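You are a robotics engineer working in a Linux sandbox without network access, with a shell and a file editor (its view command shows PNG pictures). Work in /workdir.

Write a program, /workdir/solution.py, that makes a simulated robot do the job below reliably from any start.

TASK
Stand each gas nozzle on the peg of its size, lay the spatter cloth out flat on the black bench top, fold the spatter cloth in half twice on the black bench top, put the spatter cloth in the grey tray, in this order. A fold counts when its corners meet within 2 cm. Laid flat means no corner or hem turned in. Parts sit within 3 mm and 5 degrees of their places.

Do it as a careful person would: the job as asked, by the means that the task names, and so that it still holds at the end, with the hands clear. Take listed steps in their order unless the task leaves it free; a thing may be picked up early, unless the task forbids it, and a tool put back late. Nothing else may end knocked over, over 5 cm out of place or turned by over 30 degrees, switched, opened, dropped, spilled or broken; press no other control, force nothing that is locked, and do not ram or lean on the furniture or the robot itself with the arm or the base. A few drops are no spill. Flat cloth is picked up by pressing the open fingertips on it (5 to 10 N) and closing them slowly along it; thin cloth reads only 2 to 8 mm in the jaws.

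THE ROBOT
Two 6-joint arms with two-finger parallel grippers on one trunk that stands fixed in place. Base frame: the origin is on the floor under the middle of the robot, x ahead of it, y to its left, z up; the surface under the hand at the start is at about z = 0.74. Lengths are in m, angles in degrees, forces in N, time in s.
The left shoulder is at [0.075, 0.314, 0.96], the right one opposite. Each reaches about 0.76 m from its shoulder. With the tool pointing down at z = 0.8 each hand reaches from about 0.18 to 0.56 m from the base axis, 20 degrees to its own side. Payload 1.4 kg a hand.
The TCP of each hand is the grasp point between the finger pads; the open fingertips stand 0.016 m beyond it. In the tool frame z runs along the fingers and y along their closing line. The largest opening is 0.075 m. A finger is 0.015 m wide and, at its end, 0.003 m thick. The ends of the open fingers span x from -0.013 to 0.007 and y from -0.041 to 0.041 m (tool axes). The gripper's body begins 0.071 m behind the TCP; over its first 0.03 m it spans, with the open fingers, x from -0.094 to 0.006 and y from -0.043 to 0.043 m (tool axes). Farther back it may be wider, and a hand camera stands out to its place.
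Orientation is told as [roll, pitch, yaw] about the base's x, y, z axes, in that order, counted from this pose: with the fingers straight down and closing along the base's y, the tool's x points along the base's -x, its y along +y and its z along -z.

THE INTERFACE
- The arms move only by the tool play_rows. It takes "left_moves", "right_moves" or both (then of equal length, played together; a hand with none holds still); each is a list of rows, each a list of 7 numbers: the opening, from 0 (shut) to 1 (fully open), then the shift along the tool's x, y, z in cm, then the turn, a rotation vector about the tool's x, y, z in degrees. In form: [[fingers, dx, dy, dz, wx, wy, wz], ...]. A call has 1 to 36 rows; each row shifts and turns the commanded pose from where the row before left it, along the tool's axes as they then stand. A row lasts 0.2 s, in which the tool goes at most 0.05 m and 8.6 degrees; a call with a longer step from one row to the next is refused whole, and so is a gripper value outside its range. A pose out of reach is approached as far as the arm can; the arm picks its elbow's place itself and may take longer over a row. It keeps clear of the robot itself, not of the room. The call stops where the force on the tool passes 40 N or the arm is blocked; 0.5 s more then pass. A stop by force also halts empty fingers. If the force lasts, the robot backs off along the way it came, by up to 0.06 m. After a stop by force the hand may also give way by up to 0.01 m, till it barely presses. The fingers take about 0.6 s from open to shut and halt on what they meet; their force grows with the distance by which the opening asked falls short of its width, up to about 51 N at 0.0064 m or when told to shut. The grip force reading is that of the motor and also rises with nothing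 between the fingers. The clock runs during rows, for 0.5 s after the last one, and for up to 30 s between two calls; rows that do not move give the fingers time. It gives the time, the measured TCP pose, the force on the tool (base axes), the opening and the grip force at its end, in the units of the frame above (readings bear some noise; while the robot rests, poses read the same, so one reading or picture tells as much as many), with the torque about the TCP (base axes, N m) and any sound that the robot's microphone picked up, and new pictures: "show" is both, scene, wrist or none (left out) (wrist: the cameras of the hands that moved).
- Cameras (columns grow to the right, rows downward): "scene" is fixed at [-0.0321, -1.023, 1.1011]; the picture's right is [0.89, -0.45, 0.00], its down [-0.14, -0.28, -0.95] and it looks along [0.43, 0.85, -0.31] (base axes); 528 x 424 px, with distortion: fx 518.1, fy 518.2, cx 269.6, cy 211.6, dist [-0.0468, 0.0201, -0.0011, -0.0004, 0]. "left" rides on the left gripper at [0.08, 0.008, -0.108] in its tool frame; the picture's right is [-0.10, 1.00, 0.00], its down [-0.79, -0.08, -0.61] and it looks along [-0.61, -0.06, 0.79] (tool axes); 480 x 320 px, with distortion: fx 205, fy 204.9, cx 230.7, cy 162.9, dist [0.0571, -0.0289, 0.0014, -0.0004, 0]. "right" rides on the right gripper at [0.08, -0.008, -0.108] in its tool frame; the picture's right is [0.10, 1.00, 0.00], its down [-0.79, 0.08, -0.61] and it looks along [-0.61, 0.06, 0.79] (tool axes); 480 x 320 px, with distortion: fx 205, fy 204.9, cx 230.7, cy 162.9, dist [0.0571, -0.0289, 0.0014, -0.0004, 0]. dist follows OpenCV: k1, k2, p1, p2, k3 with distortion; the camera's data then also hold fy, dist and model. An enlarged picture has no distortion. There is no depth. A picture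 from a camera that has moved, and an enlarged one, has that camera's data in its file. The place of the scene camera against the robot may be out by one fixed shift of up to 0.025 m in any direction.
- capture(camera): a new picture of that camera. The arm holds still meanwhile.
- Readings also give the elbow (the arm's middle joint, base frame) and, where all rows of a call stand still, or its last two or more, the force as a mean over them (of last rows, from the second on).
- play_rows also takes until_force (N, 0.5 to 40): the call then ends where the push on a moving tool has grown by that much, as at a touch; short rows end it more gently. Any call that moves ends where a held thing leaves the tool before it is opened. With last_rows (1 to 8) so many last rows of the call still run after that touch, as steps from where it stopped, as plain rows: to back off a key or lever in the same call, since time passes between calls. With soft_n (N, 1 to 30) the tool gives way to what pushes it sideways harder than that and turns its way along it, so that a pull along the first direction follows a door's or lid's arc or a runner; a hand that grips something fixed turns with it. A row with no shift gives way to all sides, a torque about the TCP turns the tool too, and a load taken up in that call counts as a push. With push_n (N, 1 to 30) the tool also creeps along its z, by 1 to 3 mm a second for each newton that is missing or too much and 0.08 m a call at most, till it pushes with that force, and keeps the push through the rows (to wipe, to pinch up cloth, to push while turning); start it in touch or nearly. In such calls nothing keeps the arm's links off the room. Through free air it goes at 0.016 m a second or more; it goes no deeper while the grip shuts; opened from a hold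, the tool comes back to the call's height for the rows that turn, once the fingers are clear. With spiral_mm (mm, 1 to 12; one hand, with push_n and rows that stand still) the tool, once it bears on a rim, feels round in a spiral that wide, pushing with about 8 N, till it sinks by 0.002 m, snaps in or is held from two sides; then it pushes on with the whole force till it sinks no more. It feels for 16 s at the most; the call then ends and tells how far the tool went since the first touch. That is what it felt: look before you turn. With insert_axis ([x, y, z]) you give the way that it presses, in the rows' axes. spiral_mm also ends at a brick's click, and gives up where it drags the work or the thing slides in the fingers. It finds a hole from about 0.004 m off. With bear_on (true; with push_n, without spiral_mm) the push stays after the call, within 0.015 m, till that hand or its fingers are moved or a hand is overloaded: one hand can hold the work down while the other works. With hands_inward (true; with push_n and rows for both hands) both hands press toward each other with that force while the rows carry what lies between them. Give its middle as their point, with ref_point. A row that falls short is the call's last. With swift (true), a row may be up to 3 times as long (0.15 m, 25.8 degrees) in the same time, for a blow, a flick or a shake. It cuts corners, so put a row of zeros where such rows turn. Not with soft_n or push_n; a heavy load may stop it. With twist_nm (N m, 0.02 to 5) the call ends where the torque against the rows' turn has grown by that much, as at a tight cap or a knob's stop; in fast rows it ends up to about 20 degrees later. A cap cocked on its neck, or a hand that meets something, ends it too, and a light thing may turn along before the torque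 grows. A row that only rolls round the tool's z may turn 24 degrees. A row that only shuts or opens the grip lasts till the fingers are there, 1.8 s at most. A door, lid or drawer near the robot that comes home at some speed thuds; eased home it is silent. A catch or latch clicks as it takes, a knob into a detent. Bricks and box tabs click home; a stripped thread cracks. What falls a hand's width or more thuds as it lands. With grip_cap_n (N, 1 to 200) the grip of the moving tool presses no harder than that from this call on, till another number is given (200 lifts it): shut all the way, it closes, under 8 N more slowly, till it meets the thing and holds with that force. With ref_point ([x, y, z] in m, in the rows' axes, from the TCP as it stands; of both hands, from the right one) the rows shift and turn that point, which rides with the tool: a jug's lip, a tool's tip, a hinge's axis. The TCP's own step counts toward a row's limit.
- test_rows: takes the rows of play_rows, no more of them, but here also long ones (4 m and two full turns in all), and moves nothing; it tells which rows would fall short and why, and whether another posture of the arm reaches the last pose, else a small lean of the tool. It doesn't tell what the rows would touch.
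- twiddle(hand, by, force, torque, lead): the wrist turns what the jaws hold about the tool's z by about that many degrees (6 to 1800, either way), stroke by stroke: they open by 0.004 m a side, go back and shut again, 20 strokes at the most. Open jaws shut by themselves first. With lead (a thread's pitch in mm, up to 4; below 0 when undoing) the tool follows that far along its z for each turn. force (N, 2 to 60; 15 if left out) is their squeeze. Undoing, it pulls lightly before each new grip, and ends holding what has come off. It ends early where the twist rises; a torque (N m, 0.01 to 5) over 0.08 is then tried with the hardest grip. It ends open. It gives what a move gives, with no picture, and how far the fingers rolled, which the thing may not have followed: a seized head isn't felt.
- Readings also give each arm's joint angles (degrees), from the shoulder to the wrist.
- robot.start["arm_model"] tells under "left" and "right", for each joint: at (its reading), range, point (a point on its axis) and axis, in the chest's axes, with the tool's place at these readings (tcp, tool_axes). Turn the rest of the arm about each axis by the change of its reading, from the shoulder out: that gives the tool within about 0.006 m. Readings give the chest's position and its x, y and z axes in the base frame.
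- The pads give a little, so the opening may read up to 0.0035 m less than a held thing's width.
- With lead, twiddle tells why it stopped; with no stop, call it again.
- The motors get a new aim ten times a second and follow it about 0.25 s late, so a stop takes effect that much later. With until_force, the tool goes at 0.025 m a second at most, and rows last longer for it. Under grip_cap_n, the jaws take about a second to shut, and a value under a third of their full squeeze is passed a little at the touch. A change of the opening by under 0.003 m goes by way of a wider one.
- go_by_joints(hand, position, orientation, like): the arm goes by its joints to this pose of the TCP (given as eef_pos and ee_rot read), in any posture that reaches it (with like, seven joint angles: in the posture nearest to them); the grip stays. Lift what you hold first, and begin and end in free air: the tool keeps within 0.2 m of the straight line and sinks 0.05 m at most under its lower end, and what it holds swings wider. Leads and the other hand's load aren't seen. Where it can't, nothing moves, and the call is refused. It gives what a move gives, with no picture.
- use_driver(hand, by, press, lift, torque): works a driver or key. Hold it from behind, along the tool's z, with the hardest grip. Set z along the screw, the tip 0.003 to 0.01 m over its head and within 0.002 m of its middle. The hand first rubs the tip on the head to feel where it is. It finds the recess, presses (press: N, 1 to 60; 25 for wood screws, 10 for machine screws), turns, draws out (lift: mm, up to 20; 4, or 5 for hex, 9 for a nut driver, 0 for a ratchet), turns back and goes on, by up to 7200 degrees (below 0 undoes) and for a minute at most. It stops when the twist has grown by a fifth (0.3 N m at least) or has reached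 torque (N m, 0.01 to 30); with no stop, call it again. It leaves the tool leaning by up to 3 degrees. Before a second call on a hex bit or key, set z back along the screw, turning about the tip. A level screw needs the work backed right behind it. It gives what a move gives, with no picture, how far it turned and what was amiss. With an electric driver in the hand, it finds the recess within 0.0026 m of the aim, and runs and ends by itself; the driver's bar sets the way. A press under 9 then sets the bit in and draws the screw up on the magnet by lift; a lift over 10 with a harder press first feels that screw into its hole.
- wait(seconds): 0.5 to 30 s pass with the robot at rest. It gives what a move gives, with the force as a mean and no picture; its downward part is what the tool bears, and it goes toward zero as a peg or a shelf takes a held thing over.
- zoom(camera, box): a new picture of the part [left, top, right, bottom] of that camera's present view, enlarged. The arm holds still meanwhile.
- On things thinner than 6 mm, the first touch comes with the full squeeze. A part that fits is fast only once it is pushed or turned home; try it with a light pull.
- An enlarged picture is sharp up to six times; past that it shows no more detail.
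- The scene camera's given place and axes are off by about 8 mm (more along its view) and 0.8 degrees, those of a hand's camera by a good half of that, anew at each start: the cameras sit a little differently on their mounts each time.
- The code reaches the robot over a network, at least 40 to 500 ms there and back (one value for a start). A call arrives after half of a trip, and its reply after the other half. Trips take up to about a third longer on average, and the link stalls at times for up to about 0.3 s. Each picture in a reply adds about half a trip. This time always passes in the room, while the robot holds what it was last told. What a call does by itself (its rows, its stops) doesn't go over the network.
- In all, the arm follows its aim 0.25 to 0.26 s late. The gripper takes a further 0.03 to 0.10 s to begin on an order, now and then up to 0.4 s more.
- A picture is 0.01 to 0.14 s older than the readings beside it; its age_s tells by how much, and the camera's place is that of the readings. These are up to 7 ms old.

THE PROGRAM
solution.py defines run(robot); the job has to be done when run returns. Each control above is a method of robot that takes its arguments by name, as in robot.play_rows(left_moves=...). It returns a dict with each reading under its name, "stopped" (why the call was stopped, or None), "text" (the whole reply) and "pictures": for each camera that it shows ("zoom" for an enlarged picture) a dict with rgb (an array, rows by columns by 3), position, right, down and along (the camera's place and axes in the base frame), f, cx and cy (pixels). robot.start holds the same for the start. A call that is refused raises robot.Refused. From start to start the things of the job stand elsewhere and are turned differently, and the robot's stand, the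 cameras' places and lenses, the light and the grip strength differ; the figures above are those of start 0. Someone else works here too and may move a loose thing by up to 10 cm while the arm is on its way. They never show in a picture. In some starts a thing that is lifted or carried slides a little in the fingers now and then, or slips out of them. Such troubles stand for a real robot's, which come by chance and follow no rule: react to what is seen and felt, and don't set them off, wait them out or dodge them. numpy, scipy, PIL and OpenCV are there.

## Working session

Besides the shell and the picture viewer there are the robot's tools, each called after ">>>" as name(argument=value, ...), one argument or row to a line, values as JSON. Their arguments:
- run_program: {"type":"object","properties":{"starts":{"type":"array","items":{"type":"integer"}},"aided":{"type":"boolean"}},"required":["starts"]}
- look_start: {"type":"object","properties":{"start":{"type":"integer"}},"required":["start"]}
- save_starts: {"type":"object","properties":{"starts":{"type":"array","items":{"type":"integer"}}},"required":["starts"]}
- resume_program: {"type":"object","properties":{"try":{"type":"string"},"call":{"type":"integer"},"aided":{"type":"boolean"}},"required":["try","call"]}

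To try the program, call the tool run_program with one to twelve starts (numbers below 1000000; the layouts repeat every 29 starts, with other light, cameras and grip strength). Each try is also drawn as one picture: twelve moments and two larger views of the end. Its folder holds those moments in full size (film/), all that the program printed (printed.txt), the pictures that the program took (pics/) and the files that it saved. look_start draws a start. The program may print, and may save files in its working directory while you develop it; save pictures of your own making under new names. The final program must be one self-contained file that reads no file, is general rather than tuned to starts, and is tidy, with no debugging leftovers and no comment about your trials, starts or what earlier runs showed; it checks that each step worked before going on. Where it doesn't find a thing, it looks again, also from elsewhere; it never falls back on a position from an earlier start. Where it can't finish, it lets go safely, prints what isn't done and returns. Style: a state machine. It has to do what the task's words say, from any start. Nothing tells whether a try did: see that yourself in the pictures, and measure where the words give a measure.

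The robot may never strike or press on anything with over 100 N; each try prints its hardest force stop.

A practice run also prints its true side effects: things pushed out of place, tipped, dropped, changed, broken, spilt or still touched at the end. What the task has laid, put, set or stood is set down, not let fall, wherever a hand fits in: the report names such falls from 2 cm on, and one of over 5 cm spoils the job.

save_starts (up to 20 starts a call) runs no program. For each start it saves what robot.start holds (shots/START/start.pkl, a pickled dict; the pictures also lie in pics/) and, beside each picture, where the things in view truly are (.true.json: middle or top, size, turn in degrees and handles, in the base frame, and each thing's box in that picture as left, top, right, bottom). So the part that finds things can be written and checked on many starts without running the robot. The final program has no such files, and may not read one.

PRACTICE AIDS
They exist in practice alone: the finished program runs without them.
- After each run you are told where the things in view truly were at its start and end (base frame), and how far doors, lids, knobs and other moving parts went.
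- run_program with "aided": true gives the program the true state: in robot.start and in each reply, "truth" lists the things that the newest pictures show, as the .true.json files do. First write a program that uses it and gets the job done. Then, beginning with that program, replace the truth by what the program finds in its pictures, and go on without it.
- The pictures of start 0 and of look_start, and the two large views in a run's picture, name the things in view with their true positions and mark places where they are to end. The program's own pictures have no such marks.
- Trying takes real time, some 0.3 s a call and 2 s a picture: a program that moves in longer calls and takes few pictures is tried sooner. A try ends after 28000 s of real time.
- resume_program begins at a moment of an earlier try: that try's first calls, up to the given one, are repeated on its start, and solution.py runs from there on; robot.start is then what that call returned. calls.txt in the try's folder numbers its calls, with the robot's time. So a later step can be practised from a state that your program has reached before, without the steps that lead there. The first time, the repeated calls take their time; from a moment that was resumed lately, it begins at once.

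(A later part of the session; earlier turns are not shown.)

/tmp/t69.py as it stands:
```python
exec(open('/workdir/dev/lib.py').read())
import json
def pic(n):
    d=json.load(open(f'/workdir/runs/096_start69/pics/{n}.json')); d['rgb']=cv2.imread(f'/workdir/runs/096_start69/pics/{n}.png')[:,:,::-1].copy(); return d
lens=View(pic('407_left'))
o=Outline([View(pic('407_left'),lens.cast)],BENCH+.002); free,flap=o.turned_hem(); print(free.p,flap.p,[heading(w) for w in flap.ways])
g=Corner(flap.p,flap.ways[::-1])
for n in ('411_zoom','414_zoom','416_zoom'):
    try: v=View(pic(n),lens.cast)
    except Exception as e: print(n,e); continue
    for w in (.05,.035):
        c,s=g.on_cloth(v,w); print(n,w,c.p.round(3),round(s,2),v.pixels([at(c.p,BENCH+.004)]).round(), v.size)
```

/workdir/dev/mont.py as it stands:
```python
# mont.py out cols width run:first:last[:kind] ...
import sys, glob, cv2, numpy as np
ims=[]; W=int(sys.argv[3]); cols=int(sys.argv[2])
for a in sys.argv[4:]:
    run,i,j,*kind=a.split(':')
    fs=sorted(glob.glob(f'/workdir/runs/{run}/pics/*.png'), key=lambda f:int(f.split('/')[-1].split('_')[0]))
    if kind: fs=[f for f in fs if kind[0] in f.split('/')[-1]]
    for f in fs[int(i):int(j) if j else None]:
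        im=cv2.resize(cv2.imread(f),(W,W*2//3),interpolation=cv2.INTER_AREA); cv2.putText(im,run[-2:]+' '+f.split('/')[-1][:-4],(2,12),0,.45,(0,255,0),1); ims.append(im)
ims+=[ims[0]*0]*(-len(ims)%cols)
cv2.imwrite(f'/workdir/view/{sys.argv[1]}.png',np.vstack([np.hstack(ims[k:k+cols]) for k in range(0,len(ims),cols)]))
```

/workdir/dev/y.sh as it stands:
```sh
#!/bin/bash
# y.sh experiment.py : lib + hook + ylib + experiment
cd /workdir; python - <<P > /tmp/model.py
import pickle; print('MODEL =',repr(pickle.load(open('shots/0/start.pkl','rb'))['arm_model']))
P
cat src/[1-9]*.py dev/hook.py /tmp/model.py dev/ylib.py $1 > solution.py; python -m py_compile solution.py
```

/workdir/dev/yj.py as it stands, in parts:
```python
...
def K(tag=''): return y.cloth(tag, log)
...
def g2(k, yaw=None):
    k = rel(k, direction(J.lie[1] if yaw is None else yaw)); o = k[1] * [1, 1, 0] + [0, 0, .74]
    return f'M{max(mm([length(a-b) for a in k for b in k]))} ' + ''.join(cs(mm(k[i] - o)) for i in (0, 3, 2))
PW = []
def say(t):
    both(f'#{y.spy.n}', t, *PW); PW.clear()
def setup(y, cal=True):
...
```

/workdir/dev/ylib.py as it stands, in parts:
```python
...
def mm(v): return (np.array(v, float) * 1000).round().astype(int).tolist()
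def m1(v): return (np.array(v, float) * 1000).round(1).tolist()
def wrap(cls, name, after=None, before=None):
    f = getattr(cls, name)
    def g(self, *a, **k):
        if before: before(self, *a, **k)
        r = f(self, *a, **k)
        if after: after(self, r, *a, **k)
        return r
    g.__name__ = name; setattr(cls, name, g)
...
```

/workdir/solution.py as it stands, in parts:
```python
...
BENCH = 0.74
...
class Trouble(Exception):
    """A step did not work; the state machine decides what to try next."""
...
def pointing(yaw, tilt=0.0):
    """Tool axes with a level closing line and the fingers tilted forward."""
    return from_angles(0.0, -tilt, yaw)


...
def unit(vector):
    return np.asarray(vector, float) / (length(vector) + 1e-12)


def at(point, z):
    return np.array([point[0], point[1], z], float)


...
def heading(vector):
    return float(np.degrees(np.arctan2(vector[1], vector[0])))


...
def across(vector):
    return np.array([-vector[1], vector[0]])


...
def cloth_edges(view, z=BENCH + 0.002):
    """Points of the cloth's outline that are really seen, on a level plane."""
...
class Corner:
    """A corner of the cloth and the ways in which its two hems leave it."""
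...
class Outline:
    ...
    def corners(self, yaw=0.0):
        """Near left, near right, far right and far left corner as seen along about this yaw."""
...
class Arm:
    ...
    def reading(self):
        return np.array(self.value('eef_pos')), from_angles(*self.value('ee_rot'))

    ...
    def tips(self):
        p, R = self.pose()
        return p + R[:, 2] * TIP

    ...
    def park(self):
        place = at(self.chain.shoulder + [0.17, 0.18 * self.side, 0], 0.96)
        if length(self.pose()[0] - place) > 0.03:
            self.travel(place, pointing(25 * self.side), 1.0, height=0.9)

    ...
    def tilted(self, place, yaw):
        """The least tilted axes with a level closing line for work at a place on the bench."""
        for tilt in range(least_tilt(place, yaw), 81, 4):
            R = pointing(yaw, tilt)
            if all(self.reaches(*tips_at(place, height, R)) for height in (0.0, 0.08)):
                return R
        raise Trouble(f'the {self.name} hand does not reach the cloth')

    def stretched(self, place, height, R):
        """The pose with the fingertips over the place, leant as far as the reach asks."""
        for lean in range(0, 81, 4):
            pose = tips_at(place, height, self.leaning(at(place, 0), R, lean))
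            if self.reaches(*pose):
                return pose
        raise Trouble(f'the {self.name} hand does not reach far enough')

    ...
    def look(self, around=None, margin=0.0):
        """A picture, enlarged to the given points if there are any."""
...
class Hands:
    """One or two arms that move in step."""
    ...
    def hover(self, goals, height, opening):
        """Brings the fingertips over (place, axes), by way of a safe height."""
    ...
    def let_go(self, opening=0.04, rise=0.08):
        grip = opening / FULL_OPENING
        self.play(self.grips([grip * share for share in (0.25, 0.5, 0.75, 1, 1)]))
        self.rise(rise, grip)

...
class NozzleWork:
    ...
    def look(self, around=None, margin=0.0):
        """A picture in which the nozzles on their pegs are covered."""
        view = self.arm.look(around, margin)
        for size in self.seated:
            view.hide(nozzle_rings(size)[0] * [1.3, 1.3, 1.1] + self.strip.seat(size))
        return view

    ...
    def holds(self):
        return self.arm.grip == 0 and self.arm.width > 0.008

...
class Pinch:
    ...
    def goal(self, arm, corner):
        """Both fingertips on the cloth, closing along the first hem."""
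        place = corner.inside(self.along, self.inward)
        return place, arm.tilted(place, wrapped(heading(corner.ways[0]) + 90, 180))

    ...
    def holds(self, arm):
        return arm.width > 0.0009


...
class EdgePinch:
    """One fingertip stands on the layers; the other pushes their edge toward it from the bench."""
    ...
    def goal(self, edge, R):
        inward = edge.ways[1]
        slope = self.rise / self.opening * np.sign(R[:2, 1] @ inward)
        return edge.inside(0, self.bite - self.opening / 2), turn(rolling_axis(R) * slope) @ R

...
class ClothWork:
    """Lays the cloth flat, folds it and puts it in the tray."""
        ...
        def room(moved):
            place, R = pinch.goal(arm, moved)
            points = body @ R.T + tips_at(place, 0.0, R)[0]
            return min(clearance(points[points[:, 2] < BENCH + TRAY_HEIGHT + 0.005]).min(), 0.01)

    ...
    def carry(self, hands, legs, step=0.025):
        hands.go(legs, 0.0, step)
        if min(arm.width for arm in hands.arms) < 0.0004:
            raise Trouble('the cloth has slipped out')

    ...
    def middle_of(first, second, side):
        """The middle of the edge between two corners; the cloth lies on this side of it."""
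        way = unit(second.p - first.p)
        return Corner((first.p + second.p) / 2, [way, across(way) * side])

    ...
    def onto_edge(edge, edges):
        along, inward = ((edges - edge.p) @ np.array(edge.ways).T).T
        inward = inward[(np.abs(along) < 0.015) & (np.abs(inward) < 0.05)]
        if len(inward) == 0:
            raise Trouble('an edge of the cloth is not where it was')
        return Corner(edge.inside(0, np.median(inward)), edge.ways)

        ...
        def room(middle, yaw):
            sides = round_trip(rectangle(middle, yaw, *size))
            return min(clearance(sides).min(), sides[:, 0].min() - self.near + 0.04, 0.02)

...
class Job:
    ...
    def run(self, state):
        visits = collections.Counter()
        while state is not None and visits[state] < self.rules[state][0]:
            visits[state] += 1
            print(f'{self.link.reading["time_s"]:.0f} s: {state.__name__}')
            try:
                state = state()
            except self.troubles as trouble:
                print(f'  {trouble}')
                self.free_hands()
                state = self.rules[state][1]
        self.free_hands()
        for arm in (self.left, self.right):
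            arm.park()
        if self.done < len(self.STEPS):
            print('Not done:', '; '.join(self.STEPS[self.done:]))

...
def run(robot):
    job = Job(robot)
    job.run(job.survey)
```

```bash
cd /workdir; mv dev/mont.py dev/mont2.py; cat dev/lib.py | head -20; echo "" > dev/mont.py; sed -i 's/^from mont import.*$//' dev/lib.py; python /tmp/t69.py; sed -n 1,200p dev/ylib.py | grep -n "def \|class " | head -30
```

```text
import glob, pickle, sys, os
sys.path.insert(0,'/workdir/dev')
for f in sorted(glob.glob('/workdir/src/*.py')): exec(compile(open(f).read(), f, 'exec'))
from mont import load, mont, label
np.set_printoptions(precision=4, suppress=True, linewidth=200)
START0=load(0)
def chain(h): return Chain(START0['arm_model'][h], np.array(START0['chest position']))
def mm(v): return (np.array(v, float) * 1000).round().astype(int).tolist()
3:def mm(v): return (np.array(v, float) * 1000).round().astype(int).tolist()
4:def m1(v): return (np.array(v, float) * 1000).round(1).tolist()
5:def wrap(cls, name, after=None, before=None):
7:    def g(self, *a, **k):
13:class Y:
14:    def __init__(s, robot):
17:    def calibrate(s):
25:    def cloth(s, tag='', say=both):
33:def run(robot):
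40:def pinch_note(h, r, goals, *a, **k):Traceback (most recent call last):
  File "/tmp/t69.py", line 1, in <module>
    exec(open('/workdir/dev/lib.py').read())
    ~~~~^^^^^^^^^^^^^^^^^^^^^^^^^^^^^^^^^^^^
  File "<string>", line 6, in <module>
NameError: name 'load' is not defined. Did you mean: 'float'?
```

```bash
cd /workdir; sed -i "s/^START0=load(0)/START0=pickle.load(open('\/workdir\/shots\/0\/start.pkl','rb'))/" dev/lib.py; python /tmp/t69.py; sed -n 13,39p dev/ylib.py; grep -l "mont" dev/{pk,ov,top}.py; ls dev/__pycache__ | grep mont
```

```text
[ 0.3518 -0.3112] [ 0.4667 -0.1486] [129.6810558937312, 39.68105511995438]
411_zoom 0.05 [ 0.475 -0.139] 0.09 [[262. 125.]] [480 320]
411_zoom 0.035 [ 0.475 -0.139] 0.09 [[262. 125.]] [480 320]
414_zoom 0.05 [ 0.42  -0.179] 0.05 [[147.  23.]] [480 320]
414_zoom 0.035 [ 0.438 -0.166] 0.03 [[183.   6.]] [480 320]
416_zoom 0.05 [ 0.477 -0.125] 0.22 [[294. 127.]] [480 320]
416_zoom 0.035 [ 0.477 -0.125] 0.22 [[294. 127.]] [480 320]
class Y:
    def __init__(s, robot):
        s.spy = Spy(robot)
        s.k = int(re.findall(r'start(\d+)', os.getcwd())[-1])
    def calibrate(s):
        old = sorted(glob.glob(f'/workdir/runs/*_start{s.k}/cal.pkl'))
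        if old:
            s.L.offsets, s.L.shift, s.R.offsets, s.R.shift, pose = pickle.load(open(old[-1], 'rb')); s.strip = Strip(*pose)
        else:
            v = Survey(s.L, s.R); v.make(); s.strip = v.strip
            pickle.dump((s.L.offsets, s.L.shift, s.R.offsets, s.R.shift, s.strip.pose), open('cal.pkl', 'wb'))
        s.room = Room(s.strip)
    def cloth(s, tag='', say=both):
        s.link.picture('scene'); c = s.spy.thing('spatter'); k = np.array(c['own_corners'])
        d = lambda i, j: mm(k[i, :2] - k[j, :2])
        if tag.startswith('f1'): t = f'gaps {d(0,3)} {d(1,2)}'
        elif tag.startswith('f2'): t = f'max {max(mm([length(a-b) for a in k for b in k]))} 0-1 {d(0,1)} 3-2 {d(3,2)} 0-3 {d(0,3)} 1-2 {d(1,2)}'
        else: t = f'sides {mm([length(k[i] - k[i-3]) for i in range(4)])} c0 {mm(k[0]-[0,0,.74])}'
        say(f'#{s.spy.n}', tag, t, c['lies_open'], mm(c['top_z'] - .74)); log('   corners', mm(k))
        return k
def run(robot):
    global y
    y = Y(robot)
    try: go(y)
    except Trouble as t: both(f'#{y.spy.n} TROUBLE', t); log(traceback.format_exc())
    except Exception: both(traceback.format_exc()[-900:])
    y.spy.save(); both('real', round(time.time() - T0))
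dev/pk.py
dev/ov.py
dev/top.pyls: cannot access 'dev/__pycache__': No such file or directory
```

```bash
cd /workdir; cat > dev/y40.py <<'E'
exec(open('/workdir/dev/yj.py').read())
def carry_in(self, corners, kind):
    arm, tray = self.right, self.room.tray
    hands, edge = Hands(arm), self.middle_of(corners[0], corners[1], 1)
    side, extra = 0.0, 0.0
    if kind == 'S':
        pinch, force, side = EdgePinch(0.06, 0.044, 0.004, 0.0012), 11.0, 0.035
        edge.p = corners[1].p - edge.ways[0] * 0.03
    elif kind == 'H':
        pinch, force, side = EdgePinch(0.068, 0.046, 0.004, 0.0012), 11.0, 0.04
        slant = unit(corners[3].p - corners[1].p); extra = heading(-across(slant)) - heading(edge.ways[0])
        edge = Corner(corners[1].p, [-across(slant), slant])
    else:
        pinch, force, side = EdgePinch(0.06, 0.046, 0.004, 0.0012), 9.0, 0.015
        edge.p = corners[1].p - edge.ways[0] * 0.05
    R = arm.tilted(edge.p, heading(edge.ways[0]))
    tilt = 0
    if kind == 'T' and R[2, 2] < -np.cos(np.radians(25)):
        tilt = 25; R = pointing(heading(edge.ways[0]), 25)
    hands.hover([pinch.goal(edge, R)], 0.075, pinch.opening)
    edge = self.onto_edge(edge, cloth_edges(self.look(arm, [at(edge.p, BENCH)], 0.07), BENCH + 0.008))
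    hands.pinch([pinch.goal(edge, R)], pinch.opening, force, pinch.top, [edge.ways[1] * 1.0], pinch.rise)
    say(f'{kind} pinched {g2(K("p"), tray.yaw + 90)}')
    if not pinch.holds(arm):
        hands.let_go(pinch.opening); raise Trouble('no hold')
    start, end = arm.tips()[:2], tray.p + tray.way * 0.075 + across(tray.way) * side
    yaws = heading(edge.ways[0]), tray.yaw + extra
    legs = [[arm.stretched(start + (end - start) * share, height, pointing(np.interp(share, (0, 1), yaws), tilt))]
            for share, height in ((0.0, 0.03), (0.05, 0.1), (0.2, 0.118), (0.8, 0.118), (1.0, 0.05), (1.0, 0.022))]
    self.carry(hands, legs[:1], 0.02); PW.append(f'w{m1(arm.width)}')
    self.carry(hands, legs[1:4], 0.02); self.carry(hands, legs[4:5], 0.02); self.carry(hands, legs[5:], 0.015)
    hands.let_go(0.026, 0.14)
KIND = {66: 'S', 60: 'S', 42: 'S', 63: 'S', 58: 'H', 67: 'H', 46: 'H', 69: 'H', 59: 'T', 61: 'T', 64: 'T', 62: 'S'}
def go(y):
    ClothWork.put_in_tray = lambda w, c: carry_in(w, c, KIND[y.k])
    J = setup(y, True); y.R.park()
    wrap(ClothWork, 'imbalance', lambda w, r, *a: PW.append(f'i{None if r is None else mm(r)}'))
    flaws = ClothWork.flaws
    if y.k != 62:
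        ClothWork.is_flat = lambda w, c: w.passes[-1:] == ['near'] and (len(w.passes) > 2 or not any(flaws(w, c)))
    J.rules[J.spread_out] = (2, J.check_flat); J.rules[J.check_flat] = (8 if y.k == 62 else 6, J.check_flat)
    J.rules[J.fold_first] = (2, J.check_flat); J.rules[J.unfold] = (0, J.check_flat); J.rules[J.wipe] = (2, J.check_quartered)
    J.rules[J.put_in_tray] = (2, J.check_quartered)
    J.run(J.find_tray)
E
dev/y.sh dev/y40.py; python - <<'E'
s=open('/workdir/solution.py').read()
s=s.replace("""            print(f'{self.link.reading["time_s"]:.0f} s: {state.__name__}')\n""","")
open('/workdir/solution.py','w').write(s)
E
python dev/lint.py solution.py | head -5; grep -n "def both\|def log" dev/hook.py
```

```text
attr read 2864
name setup 2899
name PW 2893
attr L 2842
attr L 2840
9:def log(*a): print(*a, file=LOG)
10:def both(*a): log(*a); print(*a, flush=True)
```

>>> run_program(
  starts=[66,60,42,63,58,67,46,69,59,61,64,62],
  aided=true,
)

```text
start 66: the program ran to its end; ended at 468 s after 294 calls; force stops 0; side effects: none; picture: runs/097_start66/film.png
truly, at the start (base frame, m): ten millimetre gas nozzle middle [0.381, 0.568, 0.756], turned -44.0 degrees; thirteen millimetre gas nozzle middle [0.617, 0.503, 0.758], turned 81.0 degrees; sixteen millimetre gas nozzle middle [0.439, 0.606, 0.759], turned 164.0 degrees; nineteen millimetre gas nozzle middle [0.446, 0.454, 0.761], turned 91.0 degrees; twenty-two millimetre gas nozzle middle [0.606, 0.449, 0.762], turned 125.0 degrees; twenty-five millimetre gas nozzle middle [0.501, 0.486, 0.763], turned -169.0 degrees; spatter cloth middle [0.452, 0.053, 0.745], its own corners [[0.413, 0.029, 0.744], [0.284, -0.142, 0.741], [0.329, -0.017, 0.742], [0.656, 0.24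, 0.765]], 52% lying open; black bench top top [0.6, 0.07, 0.74], turned -90.0 degrees; grey tray top [0.537, -0.31, 0.744], turned -82.0 degrees
truly, at the end (base frame, m): ten millimetre gas nozzle middle [0.381, 0.568, 0.756], turned -44.0 degrees; thirteen millimetre gas nozzle middle [0.617, 0.503, 0.758], turned 81.0 degrees; sixteen millimetre gas nozzle middle [0.439, 0.606, 0.759], turned 164.0 degrees; nineteen millimetre gas nozzle middle [0.446, 0.454, 0.761], turned 91.0 degrees; twenty-two millimetre gas nozzle middle [0.606, 0.449, 0.762], turned 125.0 degrees; twenty-five millimetre gas nozzle middle [0.501, 0.486, 0.763], turned -169.0 degrees; spatter cloth middle [0.534, -0.311, 0.748], its own corners [[0.494, -0.186, 0.763], [0.49, -0.193, 0.745], [0.492, -0.184, 0.753], [0.494, -0.183, 0.763]], 27% lying open; black bench top top [0.6, 0.07, 0.74], turned -90.0 degrees; grey tray top [0.537, -0.31, 0.744], turned -82.0 degrees; grey tray middle [0.537, -0.31, 0.757], turned -82.0 degrees
#29 noz t61
#82 s L[-18,-4,0,-3] s[414,352,443,355]b7 2.8 2.3
#113 n L[-1,2,-2,4] s[440,354,439,362]b8 2.3/2.3
#143 f1 [-9,9][-5,10] s[181,437,178,448]b13 turn_l 2.2/2.3 i-3 i2
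#196 f2 y-7 M23 [8,3,22][15,10,5][9,5,3] 3.6/4.4
#261 q M21 [14,5,8][19,8,5][11,5,3] s[191,211,184,222]b8 put_in
#276 S pinched M22 [12,4,9][19,9,6][11,5,3] 3.5
#293 tray M21 [7,-5,23][10,-5,23][9,-3,13] out139 done5 w3.4
real 1086

start 60: the program ran to its end; ended at 494 s after 280 calls; force stops 0; side effects: none; picture: runs/097_start60/film.png
truly, at the start (base frame, m): ten millimetre gas nozzle middle [0.421, 0.461, 0.756], turned -51.0 degrees; thirteen millimetre gas nozzle middle [0.381, 0.414, 0.758], turned 133.0 degrees; sixteen millimetre gas nozzle middle [0.37, 0.327, 0.759], turned -24.0 degrees; nineteen millimetre gas nozzle middle [0.494, 0.387, 0.761], turned 112.0 degrees; twenty-two millimetre gas nozzle middle [0.334, 0.464, 0.762], turned -111.0 degrees; twenty-five millimetre gas nozzle middle [0.301, 0.36, 0.763], turned 32.0 degrees; spatter cloth middle [0.414, -0.014, 0.745], its own corners [[0.381, -0.046, 0.744], [0.294, -0.241, 0.741], [0.309, -0.109, 0.742], [0.571, 0.214, 0.765]], 52% lying open; black bench top top [0.55, -0.03, 0.74], turned -90.0 degrees; grey tray top [0.408, -0.443, 0.744], turned -104.0 degrees; nozzle leaflet middle [0.733, 0.195, 0.873], turned -86.0 degrees; grey tray middle [0.408, -0.443, 0.757], turned -104.0 degrees
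truly, at the end (base frame, m): ten millimetre gas nozzle middle [0.421, 0.461, 0.756], turned -51.0 degrees; thirteen millimetre gas nozzle middle [0.381, 0.414, 0.758], turned 133.0 degrees; sixteen millimetre gas nozzle middle [0.37, 0.327, 0.759], turned -24.0 degrees; nineteen millimetre gas nozzle middle [0.494, 0.387, 0.761], turned 112.0 degrees; twenty-two millimetre gas nozzle middle [0.334, 0.464, 0.762], turned -111.0 degrees; twenty-five millimetre gas nozzle middle [0.301, 0.36, 0.763], turned 32.0 degrees; spatter cloth middle [0.374, -0.436, 0.75], its own corners [[0.349, -0.316, 0.761], [0.35, -0.31, 0.745], [0.351, -0.297, 0.747], [0.357, -0.299, 0.75]], 27% lying open; black bench top top [0.55, -0.03, 0.74], turned -90.0 degrees; grey tray top [0.408, -0.443, 0.744], turned -104.0 degrees; grey tray middle [0.408, -0.443, 0.757], turned -104.0 degrees; wide bush middle [0.395, 0.79, 0.757], turned -90.0 degrees; corner boss middle [0.45, 0.79, 0.757], turned -90.0 degrees; wide bush middle [0.395, 0.84, 0.757], turned -90.0 degrees
#25 noz t51
#70 s L[-18,-7,-3,-1] s[420,351,452,348]b7 2.1 2.7
#102 n L[-1,1,-3,-3] s[443,359,445,343]b7 2.4/2.4
#117 nd L[-2,2,1,4] s[441,361,455,351]b8
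#141 f1 [-10,8][-6,9] s[178,440,175,449]b13 turn_l 2.4/2.4 i-1 i0
#184 f2 y3 M20 [-4,-3,14][13,-2,10][9,8,3] 3.3/5.4
#249 q M29 [-8,-4,16][18,3,5][10,8,3] s[195,211,191,217]b9 put_in
#262 S pinched M27 [-5,-5,16][19,3,5][10,8,3] 6.0
#279 tray M24 [-6,-1,21][12,-4,10][13,2,7] out119 done5 w3.3
real 1137

start 42: the program ran to its end; ended at 297 s after 166 calls; force stops 0; side effects: none; picture: runs/097_start42/film.png
truly, at the start (base frame, m): ten millimetre gas nozzle middle [0.314, 0.54, 0.756], turned 133.0 degrees; thirteen millimetre gas nozzle middle [0.326, 0.598, 0.758], turned 101.0 degrees; sixteen millimetre gas nozzle middle [0.33, 0.645, 0.759], turned 124.0 degrees; nineteen millimetre gas nozzle middle [0.566, 0.495, 0.761], turned 91.0 degrees; twenty-two millimetre gas nozzle middle [0.439, 0.523, 0.762], turned 78.0 degrees; twenty-five millimetre gas nozzle middle [0.404, 0.636, 0.763], turned 177.0 degrees; spatter cloth middle [0.496, 0.102, 0.745], its own corners [[0.457, 0.078, 0.744], [0.33, -0.095, 0.741], [0.372, 0.031, 0.742], [0.706, 0.284, 0.76]], 52% lying open; black bench top top [0.6, 0.12, 0.74], turned -90.0 degrees; grey tray top [0.465, -0.275, 0.744], turned -101.0 degrees; grey tray middle [0.465, -0.275, 0.757], turned -101.0 degrees
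truly, at the end (base frame, m): ten millimetre gas nozzle middle [0.314, 0.54, 0.756], turned 133.0 degrees; thirteen millimetre gas nozzle middle [0.326, 0.598, 0.758], turned 101.0 degrees; nineteen millimetre gas nozzle middle [0.566, 0.495, 0.761], turned 91.0 degrees; twenty-two millimetre gas nozzle middle [0.439, 0.523, 0.762], turned 78.0 degrees; twenty-five millimetre gas nozzle middle [0.404, 0.636, 0.763], turned 177.0 degrees; spatter cloth middle [0.481, 0.141, 0.744], its own corners [[0.336, 0.373, 0.744], [0.302, -0.057, 0.741], [0.602, -0.089, 0.743], [0.621, 0.343, 0.741]], 82% lying open; black bench top top [0.6, 0.12, 0.74], turned -90.0 degrees; grey tray top [0.465, -0.275, 0.744], turned -101.0 degrees; grey tray middle [0.465, -0.275, 0.757], turned -101.0 degrees
#3 noz t5
#52 s L[-11,-17,-92,-16] s[428,331,373,332]b66 2.3 2.7
#74 s3 L[-11,-1,-85,-54] s[427,347,405,291]b16
#103 n L[-3,-1,-84,-10] s[439,344,387,331]b12 2.7/2.7
#124 n3 L[-10,1,-60,-41] s[430,350,408,317]b24
#139 n3d L[-13,1,-46,-36] s[433,352,421,312]b39
Not done: lay the cloth flat; fold the cloth once; fold the cloth twice; put the cloth in the tray
real 729

start 63: the program ran to its end; ended at 412 s after 264 calls; force stops 0; side effects: none; picture: runs/097_start63/film.png
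truly, at the start (base frame, m): ten millimetre gas nozzle middle [0.416, 0.41, 0.756], turned 133.0 degrees; thirteen millimetre gas nozzle middle [0.364, 0.492, 0.758], turned -154.0 degrees; sixteen millimetre gas nozzle middle [0.306, 0.417, 0.759], turned -116.0 degrees; nineteen millimetre gas nozzle middle [0.567, 0.499, 0.761], turned -131.0 degrees; twenty-two millimetre gas nozzle middle [0.473, 0.343, 0.762], turned -62.0 degrees; twenty-five millimetre gas nozzle middle [0.604, 0.345, 0.763], turned -87.0 degrees; spatter cloth middle [0.462, -0.046, 0.745], its own corners [[0.424, -0.073, 0.744], [0.306, -0.251, 0.741], [0.343, -0.124, 0.742], [0.654, 0.153, 0.765]], 52% lying open; black bench top top [0.6, -0.03, 0.74], turned -90.0 degrees; grey tray top [0.469, -0.455, 0.744], turned -95.0 degrees; wide bush middle [0.445, 0.79, 0.757], turned -90.0 degrees; corner boss middle [0.5, 0.79, 0.757], turned -90.0 degrees; wide bush middle [0.445, 0.84, 0.757], turned -90.0 degrees
truly, at the end (base frame, m): ten millimetre gas nozzle middle [0.416, 0.41, 0.756], turned 133.0 degrees; thirteen millimetre gas nozzle middle [0.364, 0.492, 0.758], turned -154.0 degrees; sixteen millimetre gas nozzle middle [0.306, 0.417, 0.759], turned -116.0 degrees; twenty-five millimetre gas nozzle middle [0.604, 0.345, 0.763], turned -87.0 degrees; spatter cloth middle [0.449, -0.45, 0.752], its own corners [[0.399, -0.325, 0.75], [0.4, -0.333, 0.745], [0.396, -0.322, 0.747], [0.401, -0.323, 0.749]], 24% lying open; black bench top top [0.6, -0.03, 0.74], turned -90.0 degrees; grey tray top [0.469, -0.455, 0.744], turned -95.0 degrees; grey tray middle [0.469, -0.455, 0.757], turned -95.0 degrees; wide bush middle [0.445, 0.79, 0.757], turned -90.0 degrees
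#23 noz t48
#69 s L[-17,-3,0,-2] s[415,359,454,356]b7 2.2 2.8
#97 n L[0,3,-2,4] s[441,361,448,361]b10 2.3/2.3
#120 f1 [-9,10][-6,9] s[178,434,175,451]b13 turn_l 2.3/2.3 i-1 i2
#166 f2 y4 M18 [-3,0,15][11,2,6][8,7,3] 9.4/5.0
#231 q M15 [12,-2,7][14,0,6][9,7,3] s[198,218,179,221]b8 put_in
#246 S pinched M15 [11,-1,7][14,3,6][8,8,3] 3.5
#263 tray M12 [8,2,10][10,0,9][10,5,7] out129 done5 w3.4
real 958

start 58: the program ran to its end; ended at 460 s after 289 calls; force stops 0; side effects: none; picture: runs/097_start58/film.png
truly, at the start (base frame, m): ten millimetre gas nozzle middle [0.366, 0.531, 0.756], turned -15.0 degrees; thirteen millimetre gas nozzle middle [0.625, 0.392, 0.758], turned -105.0 degrees; sixteen millimetre gas nozzle middle [0.457, 0.342, 0.759], turned 96.0 degrees; nineteen millimetre gas nozzle middle [0.601, 0.487, 0.761], turned 48.0 degrees; twenty-two millimetre gas nozzle middle [0.561, 0.374, 0.762], turned -52.0 degrees; twenty-five millimetre gas nozzle middle [0.343, 0.399, 0.763], turned 165.0 degrees; spatter cloth middle [0.518, -0.065, 0.745], its own corners [[0.482, -0.095, 0.744], [0.379, -0.282, 0.741], [0.405, -0.151, 0.742], [0.694, 0.148, 0.765]], 52% lying open; black bench top top [0.6, -0.03, 0.74], turned -90.0 degrees; grey tray top [0.452, -0.446, 0.744], turned -95.0 degrees; wide bush middle [0.445, 0.79, 0.757], turned -90.0 degrees; corner boss middle [0.5, 0.79, 0.757], turned -90.0 degrees
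truly, at the end (base frame, m): ten millimetre gas nozzle middle [0.366, 0.531, 0.756], turned -15.0 degrees; thirteen millimetre gas nozzle middle [0.625, 0.392, 0.758], turned -105.0 degrees; sixteen millimetre gas nozzle middle [0.457, 0.342, 0.759], turned 96.0 degrees; nineteen millimetre gas nozzle middle [0.601, 0.487, 0.761], turned 48.0 degrees; twenty-two millimetre gas nozzle middle [0.561, 0.374, 0.762], turned -52.0 degrees; twenty-five millimetre gas nozzle middle [0.343, 0.399, 0.763], turned 165.0 degrees; spatter cloth middle [0.466, -0.452, 0.749], its own corners [[0.431, -0.322, 0.753], [0.425, -0.328, 0.745], [0.422, -0.325, 0.748], [0.451, -0.327, 0.758]], 27% lying open; black bench top top [0.6, -0.03, 0.74], turned -90.0 degrees; grey tray top [0.452, -0.446, 0.744], turned -95.0 degrees; grey tray middle [0.452, -0.446, 0.757], turned -95.0 degrees; wide bush middle [0.445, 0.79, 0.757], turned -90.0 degrees
#23 noz t48
#85 s L[-24,-2,-2,1] s[414,359,451,349]b7 2.0 0.0 2.7
#119 n L[-2,1,-4,0] s[443,365,450,356]b6 2.4/2.4
#149 f1 [-4,10][-3,6] s[153,438,178,456]b7 turn_l 1.8/2.3 i2 i4
#194 f2 y11 M26 [-14,-7,6][-1,-19,15][5,4,4] 2.6/2.7
#258 q M36 [29,-3,9][28,-20,10][6,5,3] s[177,217,168,224]b12 put_in
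#271 H pinched M35 [21,-5,9][24,-23,11][7,4,4] 3.8
#288 tray M31 [7,-5,13][4,-26,18][3,3,8] out111 done5 w3.7
real 1095

start 67: the program ran to its end; ended at 417 s after 264 calls; force stops 0; side effects: none; picture: runs/097_start67/film.png
truly, at the start (base frame, m): ten millimetre gas nozzle middle [0.324, 0.467, 0.756], turned -64.0 degrees; thirteen millimetre gas nozzle middle [0.531, 0.441, 0.758], turned 64.0 degrees; sixteen millimetre gas nozzle middle [0.394, 0.433, 0.759], turned 120.0 degrees; nineteen millimetre gas nozzle middle [0.451, 0.391, 0.761], turned 170.0 degrees; twenty-two millimetre gas nozzle middle [0.674, 0.578, 0.762], turned 68.0 degrees; twenty-five millimetre gas nozzle middle [0.646, 0.404, 0.763], turned -13.0 degrees; spatter cloth middle [0.481, 0.056, 0.745], its own corners [[0.445, 0.027, 0.744], [0.34, -0.159, 0.741], [0.368, -0.029, 0.742], [0.659, 0.268, 0.765]], 51% lying open; black bench top top [0.6, 0.02, 0.74], turned -90.0 degrees; grey tray top [0.552, -0.376, 0.744], turned -103.0 degrees
truly, at the end (base frame, m): thirteen millimetre gas nozzle middle [0.531, 0.441, 0.758], turned 64.0 degrees; sixteen millimetre gas nozzle middle [0.394, 0.433, 0.759], turned 120.0 degrees; nineteen millimetre gas nozzle middle [0.451, 0.391, 0.761], turned 170.0 degrees; twenty-two millimetre gas nozzle middle [0.674, 0.578, 0.762], turned 68.0 degrees; twenty-five millimetre gas nozzle middle [0.646, 0.404, 0.763], turned -13.0 degrees; spatter cloth middle [0.52, -0.392, 0.751], its own corners [[0.508, -0.27, 0.755], [0.508, -0.263, 0.745], [0.519, -0.253, 0.751], [0.516, -0.258, 0.752]], 26% lying open; black bench top top [0.6, 0.02, 0.74], turned -90.0 degrees; grey tray top [0.552, -0.376,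 0.744], turned -103.0 degrees; grey tray middle [0.552, -0.376, 0.757], turned -103.0 degrees
#24 noz t49
#68 s L[-21,-5,-3,0] s[424,346,442,348]b6 2.7 2.5
#98 n L[-1,0,-4,4] s[444,350,444,352]b6 2.2/2.2
#123 f1 [-9,10][0,12] s[179,437,175,444]b11 turn_l 2.7/2.5 i-1 i10
#165 f2 y-7 M20 [3,-6,20][13,1,8][11,0,5] 3.5/5.0
#230 q M17 [9,-2,11][16,-1,7][12,0,3] s[205,214,165,218]b5 put_in
#246 H pinched M17 [-1,-4,10][15,1,7][12,2,4] 3.5
#263 tray M21 [-7,-2,15][7,-7,12][12,-8,11] out110 done5 w3.5
real 975

start 46: the program ran to its end; ended at 452 s after 295 calls; force stops 0; side effects: none; picture: runs/097_start46/film.png
truly, at the start (base frame, m): ten millimetre gas nozzle middle [0.581, 0.482, 0.756], turned 22.0 degrees; thirteen millimetre gas nozzle middle [0.456, 0.399, 0.758], turned -76.0 degrees; sixteen millimetre gas nozzle middle [0.408, 0.298, 0.759], turned 171.0 degrees; nineteen millimetre gas nozzle middle [0.53, 0.393, 0.761], turned 13.0 degrees; twenty-two millimetre gas nozzle middle [0.595, 0.36, 0.762], turned 129.0 degrees; twenty-five millimetre gas nozzle middle [0.286, 0.37, 0.763], turned 22.0 degrees; spatter cloth middle [0.406, -0.053, 0.745], its own corners [[0.367, -0.079, 0.744], [0.246, -0.255, 0.741], [0.285, -0.128, 0.742], [0.602, 0.142, 0.765]], 52% lying open; black bench top top [0.55, -0.08, 0.74], turned -90.0 degrees; grey tray top [0.437, -0.46, 0.744], turned -85.0 degrees; wide bush middle [0.395, 0.74, 0.757], turned -90.0 degrees; corner boss middle [0.45, 0.74, 0.757], turned -90.0 degrees; wide bush middle [0.395, 0.79, 0.757], turned -90.0 degrees; slotted top plate middle [0.32, 0.835, 0.766], turned -90.0 degrees; corner boss middle [0.5, 0.74, 0.757], turned -90.0 degrees; corner boss middle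 [0.45, 0.79, 0.757], turned -90.0 degrees; corner boss middle [0.5, 0.79, 0.757], turned -90.0 degrees
truly, at the end (base frame, m): ten millimetre gas nozzle middle [0.581, 0.482, 0.756], turned 22.0 degrees; thirteen millimetre gas nozzle middle [0.456, 0.399, 0.758], turned -76.0 degrees; sixteen millimetre gas nozzle middle [0.408, 0.298, 0.759], turned 171.0 degrees; nineteen millimetre gas nozzle middle [0.53, 0.393, 0.761], turned 13.0 degrees; twenty-two millimetre gas nozzle middle [0.595, 0.36, 0.762], turned 129.0 degrees; twenty-five millimetre gas nozzle middle [0.286, 0.37, 0.763], turned 22.0 degrees; spatter cloth middle [0.449, -0.462, 0.749], its own corners [[0.407, -0.346, 0.759], [0.394, -0.341, 0.745], [0.397, -0.332, 0.758], [0.408, -0.336, 0.754]], 28% lying open; black bench top top [0.55, -0.08, 0.74], turned -90.0 degrees; grey tray top [0.437, -0.46, 0.744], turned -85.0 degrees; grey tray middle [0.437, -0.46, 0.757], turned -85.0 degrees; wide bush middle [0.395, 0.74, 0.757], turned -90.0 degrees; corner boss middle [0.45, 0.74, 0.757], turned -90.0 degrees; wide bush middle [0.395, 0.79, 0.757], turned -90.0 degrees; slotted top plate middle [0.32, 0.835, 0.766], turned -90.0 degrees; corner boss middle [0.5, 0.74, 0.757], turned -90.0 degrees; corner boss middle [0.45, 0.79, 0.757], turned -90.0 degrees
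#3 noz t5
#50 s L[-50,-31,-7,-116] s[425,328,436,267]b8 2.4 2.9
#72 s0 L[-20,-28,-9,-3] s[414,331,434,342]b14
#106 n L[-4,-33,-6,-27] s[434,328,444,319]b11 2.2/2.4
#122 nd L[-7,0,-2,5] s[446,359,453,346]b6
#150 f1 [-6,6][-5,9] s[184,441,176,450]b7 turn_l 2.9/2.9 i0 i0
#198 f2 y-19 M33 [-22,-6,13][9,-11,5][8,4,4] 2.9/4.8
#263 q M19 [2,-14,11][11,-8,5][9,2,4] s[193,218,176,215]b12 put_in
#277 H pinched M20 [0,-14,12][9,-9,5][9,1,4] 4.1
#294 tray M20 [-6,-13,19][4,-14,14][9,-4,18] out127 done5 w4.1
real 1076

start 69: the program ran to its end; ended at 245 s after 122 calls; force stops 0; side effects: none; picture: runs/097_start69/film.png
truly, at the start (base frame, m): ten millimetre gas nozzle middle [0.33, 0.312, 0.756], turned -4.0 degrees; thirteen millimetre gas nozzle middle [0.574, 0.275, 0.758], turned 99.0 degrees; sixteen millimetre gas nozzle middle [0.263, 0.26, 0.759], turned 102.0 degrees; nineteen millimetre gas nozzle middle [0.658, 0.434, 0.761], turned -79.0 degrees; twenty-two millimetre gas nozzle middle [0.502, 0.445, 0.762], turned -173.0 degrees; twenty-five millimetre gas nozzle middle [0.48, 0.365, 0.763], turned 89.0 degrees; spatter cloth middle [0.504, -0.09, 0.745], its own corners [[0.465, -0.114, 0.744], [0.336, -0.285, 0.741], [0.381, -0.159, 0.742], [0.708, 0.097, 0.765]], 51% lying open; black bench top top [0.6, -0.08, 0.74], turned -90.0 degrees; grey tray top [0.495, -0.458, 0.744], turned -91.0 degrees; wide bush middle [0.445, 0.74, 0.757], turned -90.0 degrees; corner boss middle [0.5, 0.74, 0.757], turned -90.0 degrees; grey tray middle [0.495, -0.458, 0.757], turned -91.0 degrees; wide bush middle [0.445, 0.79, 0.757], turned -90.0 degrees; slotted top plate middle [0.37, 0.835, 0.766], turned -90.0 degrees
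truly, at the end (base frame, m): ten millimetre gas nozzle middle [0.33, 0.312, 0.756], turned -4.0 degrees; thirteen millimetre gas nozzle middle [0.574, 0.275, 0.758], turned 99.0 degrees; sixteen millimetre gas nozzle middle [0.263, 0.26, 0.759], turned 102.0 degrees; nineteen millimetre gas nozzle middle [0.658, 0.434, 0.761], turned -79.0 degrees; twenty-two millimetre gas nozzle middle [0.502, 0.445, 0.762], turned -173.0 degrees; twenty-five millimetre gas nozzle middle [0.48, 0.365, 0.763], turned 89.0 degrees; spatter cloth middle [0.393, -0.071, 0.751], its own corners [[0.634, 0.021, 0.742], [0.344, -0.178, 0.741], [0.351, -0.169, 0.741], [0.341, 0.134, 0.741]], 58% lying open; black bench top top [0.6, -0.08, 0.74], turned -90.0 degrees; grey tray top [0.495, -0.458, 0.744], turned -91.0 degrees; grey tray middle [0.495, -0.458, 0.757], turned -91.0 degrees; corner boss middle [0.5, 0.74, 0.757], turned -90.0 degrees; slotted top plate middle [0.37, 0.835, 0.766], turned -90.0 degrees
#23 noz t50
  the flap does not come up by itself
#92 s L[-293,-185,-163,-69] s[240,155,396,275]b156 2.2 3.2 4.1
#121 s L[-88,-339,-137,-36] s[378,162,337,320]b116 1.7/2.7
Not done: lay the cloth flat; fold the cloth once; fold the cloth twice; put the cloth in the tray
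real 543

start 59: the program ran to its end; ended at 294 s after 187 calls; force stops 0; side effects: none; picture: runs/097_start59/film.png
truly, at the start (base frame, m): ten millimetre gas nozzle middle [0.388, 0.447, 0.756], turned -37.0 degrees; thirteen millimetre gas nozzle middle [0.466, 0.362, 0.758], turned -84.0 degrees; sixteen millimetre gas nozzle middle [0.412, 0.398, 0.759], turned -49.0 degrees; nineteen millimetre gas nozzle middle [0.491, 0.42, 0.761], turned -2.0 degrees; twenty-two millimetre gas nozzle middle [0.573, 0.396, 0.762], turned 152.0 degrees; twenty-five millimetre gas nozzle middle [0.499, 0.473, 0.763], turned 113.0 degrees; spatter cloth middle [0.43, 0.041, 0.745], its own corners [[0.397, 0.009, 0.744], [0.307, -0.185, 0.741], [0.324, -0.053, 0.742], [0.591, 0.266, 0.765]], 51% lying open; black bench top top [0.55, 0.02, 0.74], turned -90.0 degrees; grey tray top [0.436, -0.385, 0.744], turned -109.0 degrees; wide bush middle [0.395, 0.84, 0.757], turned -90.0 degrees; grey tray middle [0.436, -0.385, 0.757], turned -109.0 degrees
truly, at the end (base frame, m): ten millimetre gas nozzle middle [0.388, 0.447, 0.756], turned -37.0 degrees; thirteen millimetre gas nozzle middle [0.466, 0.362, 0.758], turned -84.0 degrees; sixteen millimetre gas nozzle middle [0.412, 0.398, 0.759], turned -49.0 degrees; nineteen millimetre gas nozzle middle [0.491, 0.42, 0.761], turned -2.0 degrees; twenty-two millimetre gas nozzle middle [0.573, 0.396, 0.762], turned 152.0 degrees; twenty-five millimetre gas nozzle middle [0.499, 0.473, 0.763], turned 113.0 degrees; spatter cloth middle [0.376, 0.016, 0.744], its own corners [[0.201, 0.237, 0.744], [0.255, -0.195, 0.741], [0.504, -0.211, 0.741], [0.556, 0.223, 0.741]], 88% lying open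; black bench top top [0.55, 0.02, 0.74], turned -90.0 degrees; grey tray top [0.436, -0.385, 0.744], turned -109.0 degrees; grey tray middle [0.436, -0.385, 0.757], turned -109.0 degrees; wide bush middle [0.395, 0.84, 0.757], turned -90.0 degrees
#24 noz t47
#68 s L[-32,-9,-4,-94] s[411,341,441,292]b14 1.9 2.4
#90 s0 L[-34,-2,-5,-12] s[408,349,436,338]b13
#112 s01 L[-29,-9,-10,1] s[409,345,432,349]b13
#141 n L[-3,-54,-9,-2] s[424,305,438,344]b10 2.4/2.4
#160 n1 L[-27,-42,-11,3] s[414,307,438,353]b20
Not done: lay the cloth flat; fold the cloth once; fold the cloth twice; put the cloth in the tray
real 641

start 61: the program ran to its end; ended at 449 s after 282 calls; force stops 0; side effects: none; picture: runs/097_start61/film.png
truly, at the start (base frame, m): ten millimetre gas nozzle middle [0.576, 0.411, 0.756], turned 22.0 degrees; thirteen millimetre gas nozzle middle [0.347, 0.555, 0.758], turned 43.0 degrees; sixteen millimetre gas nozzle middle [0.516, 0.437, 0.759], turned 3.0 degrees; nineteen millimetre gas nozzle middle [0.486, 0.507, 0.761], turned 97.0 degrees; twenty-two millimetre gas nozzle middle [0.401, 0.509, 0.762], turned -118.0 degrees; twenty-five millimetre gas nozzle middle [0.506, 0.582, 0.763], turned 49.0 degrees; spatter cloth middle [0.509, 0.082, 0.745], its own corners [[0.477, 0.049, 0.744], [0.394, -0.148, 0.741], [0.406, -0.016, 0.742], [0.662, 0.312, 0.765]], 51% lying open; black bench top top [0.6, 0.07, 0.74], turned -90.0 degrees; grey tray top [0.519, -0.32, 0.744], turned -85.0 degrees
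truly, at the end (base frame, m): ten millimetre gas nozzle middle [0.576, 0.411, 0.756], turned 22.0 degrees; sixteen millimetre gas nozzle middle [0.516, 0.437, 0.759], turned 3.0 degrees; nineteen millimetre gas nozzle middle [0.486, 0.507, 0.761], turned 97.0 degrees; twenty-two millimetre gas nozzle middle [0.401, 0.509, 0.762], turned -118.0 degrees; twenty-five millimetre gas nozzle middle [0.506, 0.582, 0.763], turned 49.0 degrees; spatter cloth middle [0.484, -0.315, 0.749], its own corners [[0.407, -0.212, 0.748], [0.408, -0.211, 0.745], [0.401, -0.202, 0.747], [0.412, -0.203, 0.748]], 27% lying open; black bench top top [0.6, 0.07, 0.74], turned -90.0 degrees; grey tray top [0.519, -0.32, 0.744], turned -85.0 degrees; grey tray middle [0.519, -0.32, 0.757], turned -85.0 degrees
#25 noz t57
#76 s L[-14,-4,-2,-2] s[421,348,440,351]b8 2.0 2.4
#112 n L[-1,2,-4,3] s[444,349,439,350]b5 2.4/2.4
#139 f1 [-7,9][-6,9] s[178,431,172,444]b13 turn_l 2.4/2.4 i0 i5
#185 f2 y-9 M27 [-6,-15,7][7,-5,4][8,7,3] 2.4/4.8
#249 q M12 [7,-5,6][8,-4,4][8,6,3] s[193,221,180,219]b12 put_in
#264 T pinched M12 [7,-5,6][9,-4,4][9,7,3] 10.5
#281 tray M12 [-1,1,8][8,-5,8][10,6,7] out115 done5 w7.8
real 1055

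start 64: the program ran to its end; ended at 305 s after 178 calls; force stops 0; side effects: none; picture: runs/097_start64/film.png
truly, at the start (base frame, m): ten millimetre gas nozzle middle [0.524, 0.439, 0.756], turned 126.0 degrees; thirteen millimetre gas nozzle middle [0.65, 0.454, 0.758], turned 172.0 degrees; sixteen millimetre gas nozzle middle [0.439, 0.428, 0.759], turned -138.0 degrees; nineteen millimetre gas nozzle middle [0.31, 0.47, 0.761], turned 123.0 degrees; twenty-two millimetre gas nozzle middle [0.426, 0.492, 0.762], turned -53.0 degrees; twenty-five millimetre gas nozzle middle [0.329, 0.597, 0.763], turned 134.0 degrees; spatter cloth middle [0.445, 0.08, 0.745], its own corners [[0.406, 0.056, 0.744], [0.279, -0.116, 0.741], [0.322, 0.01, 0.742], [0.648, 0.268, 0.765]], 51% lying open; black bench top top [0.6, 0.07, 0.74], turned -90.0 degrees; grey tray top [0.451, -0.37, 0.744], turned -90.0 degrees
truly, at the end (base frame, m): ten millimetre gas nozzle middle [0.524, 0.439, 0.756], turned 126.0 degrees; thirteen millimetre gas nozzle middle [0.65, 0.454, 0.758], turned 172.0 degrees; sixteen millimetre gas nozzle middle [0.439, 0.428, 0.759], turned -138.0 degrees; nineteen millimetre gas nozzle middle [0.31, 0.47, 0.761], turned 123.0 degrees; twenty-two millimetre gas nozzle middle [0.426, 0.492, 0.762], turned -53.0 degrees; twenty-five millimetre gas nozzle middle [0.329, 0.597, 0.763], turned 134.0 degrees; spatter cloth middle [0.375, 0.032, 0.743], its own corners [[0.453, 0.261, 0.741], [0.452, -0.178, 0.741], [0.452, -0.192, 0.742], [0.461, 0.248, 0.742]], 51% lying open; black bench top top [0.6, 0.07, 0.74], turned -90.0 degrees; grey tray top [0.451, -0.37, 0.744], turned -90.0 degrees; grey tray middle [0.451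, -0.37, 0.757], turned -90.0 degrees
#26 noz t58
#71 s L[-24,-28,-1,-4] s[389,333,441,339]b12 2.2 2.6
#93 s1 L[-35,-7,-9,-1] s[403,338,430,343]b13
#123 n L[-5,-12,-1,5] s[422,341,436,357]b6 2.9/2.9
#155 n L[-4,-16,0,6] s[423,338,442,354]b6 2.2/2.6
#177 f1 [-8,13][0,14] s[174,438,141,449]b9 unfold 2.2/2.2 i-2 i10
Not done: fold the cloth once; fold the cloth twice; put the cloth in the tray
real 668

start 62: the program ran to its end; ended at 488 s after 287 calls; force stops 0; side effects: none; picture: runs/097_start62/film.png
truly, at the start (base frame, m): ten millimetre gas nozzle middle [0.368, 0.492, 0.756], turned 25.0 degrees; thirteen millimetre gas nozzle middle [0.514, 0.388, 0.758], turned -58.0 degrees; sixteen millimetre gas nozzle middle [0.256, 0.437, 0.759], turned 65.0 degrees; nineteen millimetre gas nozzle middle [0.412, 0.468, 0.761], turned 23.0 degrees; twenty-two millimetre gas nozzle middle [0.386, 0.564, 0.762], turned 1.0 degrees; twenty-five millimetre gas nozzle middle [0.535, 0.457, 0.763], turned -94.0 degrees; spatter cloth middle [0.34, 0.049, 0.745], its own corners [[0.305, 0.02, 0.744], [0.203, -0.169, 0.741], [0.228, -0.038, 0.742], [0.514, 0.265, 0.765]], 52% lying open; black bench top top [0.5, 0.02, 0.74], turned -90.0 degrees; grey tray top [0.437, -0.366, 0.744], turned -95.0 degrees; wide bush middle [0.345, 0.84, 0.757], turned -90.0 degrees
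truly, at the end (base frame, m): ten millimetre gas nozzle middle [0.368, 0.492, 0.756], turned 25.0 degrees; thirteen millimetre gas nozzle middle [0.514, 0.388, 0.758], turned -58.0 degrees; sixteen millimetre gas nozzle middle [0.256, 0.437, 0.759], turned 65.0 degrees; nineteen millimetre gas nozzle middle [0.412, 0.468, 0.761], turned 23.0 degrees; twenty-two millimetre gas nozzle middle [0.386, 0.564, 0.762], turned 1.0 degrees; twenty-five millimetre gas nozzle middle [0.535, 0.457, 0.763], turned -94.0 degrees; spatter cloth middle [0.434, 0.024, 0.744], its own corners [[0.277, 0.247, 0.741], [0.271, -0.183, 0.741], [0.572, -0.193, 0.745], [0.561, 0.241, 0.741]], 84% lying open; black bench top top [0.5, 0.02, 0.74], turned -90.0 degrees; grey tray top [0.437, -0.366, 0.744], turned -95.0 degrees; grey tray middle [0.437, -0.366, 0.757], turned -95.0 degrees; wide bush middle [0.345, 0.84, 0.757], turned -90.0 degrees; corner boss middle [0.4, 0.84, 0.757], turned -90.0 degrees
#26 noz t54
#77 s L[-61,-38,-28,-139] s[387,343,441,265]b13 2.3 2.2
#99 s0 L[-34,-13,-23,-22] s[376,358,444,336]b25
#126 s01 L[-30,-14,-30,-16] s[410,352,421,360]b18
#164 n L[-12,-32,-35,-56] s[391,350,435,330]b10 2.2/2.2
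#181 n3 L[-13,-18,-42,-59] s[386,322,392,310]b10
#210 f L[-6,-75,-26,-61] s[416,274,431,288]b19 2.1/3.0
#245 n L[-15,-6,-31,-24] s[422,349,417,353]b24 2.3/2.3
Not done: lay the cloth flat; fold the cloth once; fold the cloth twice; put the cloth in the tray
real 1024
```

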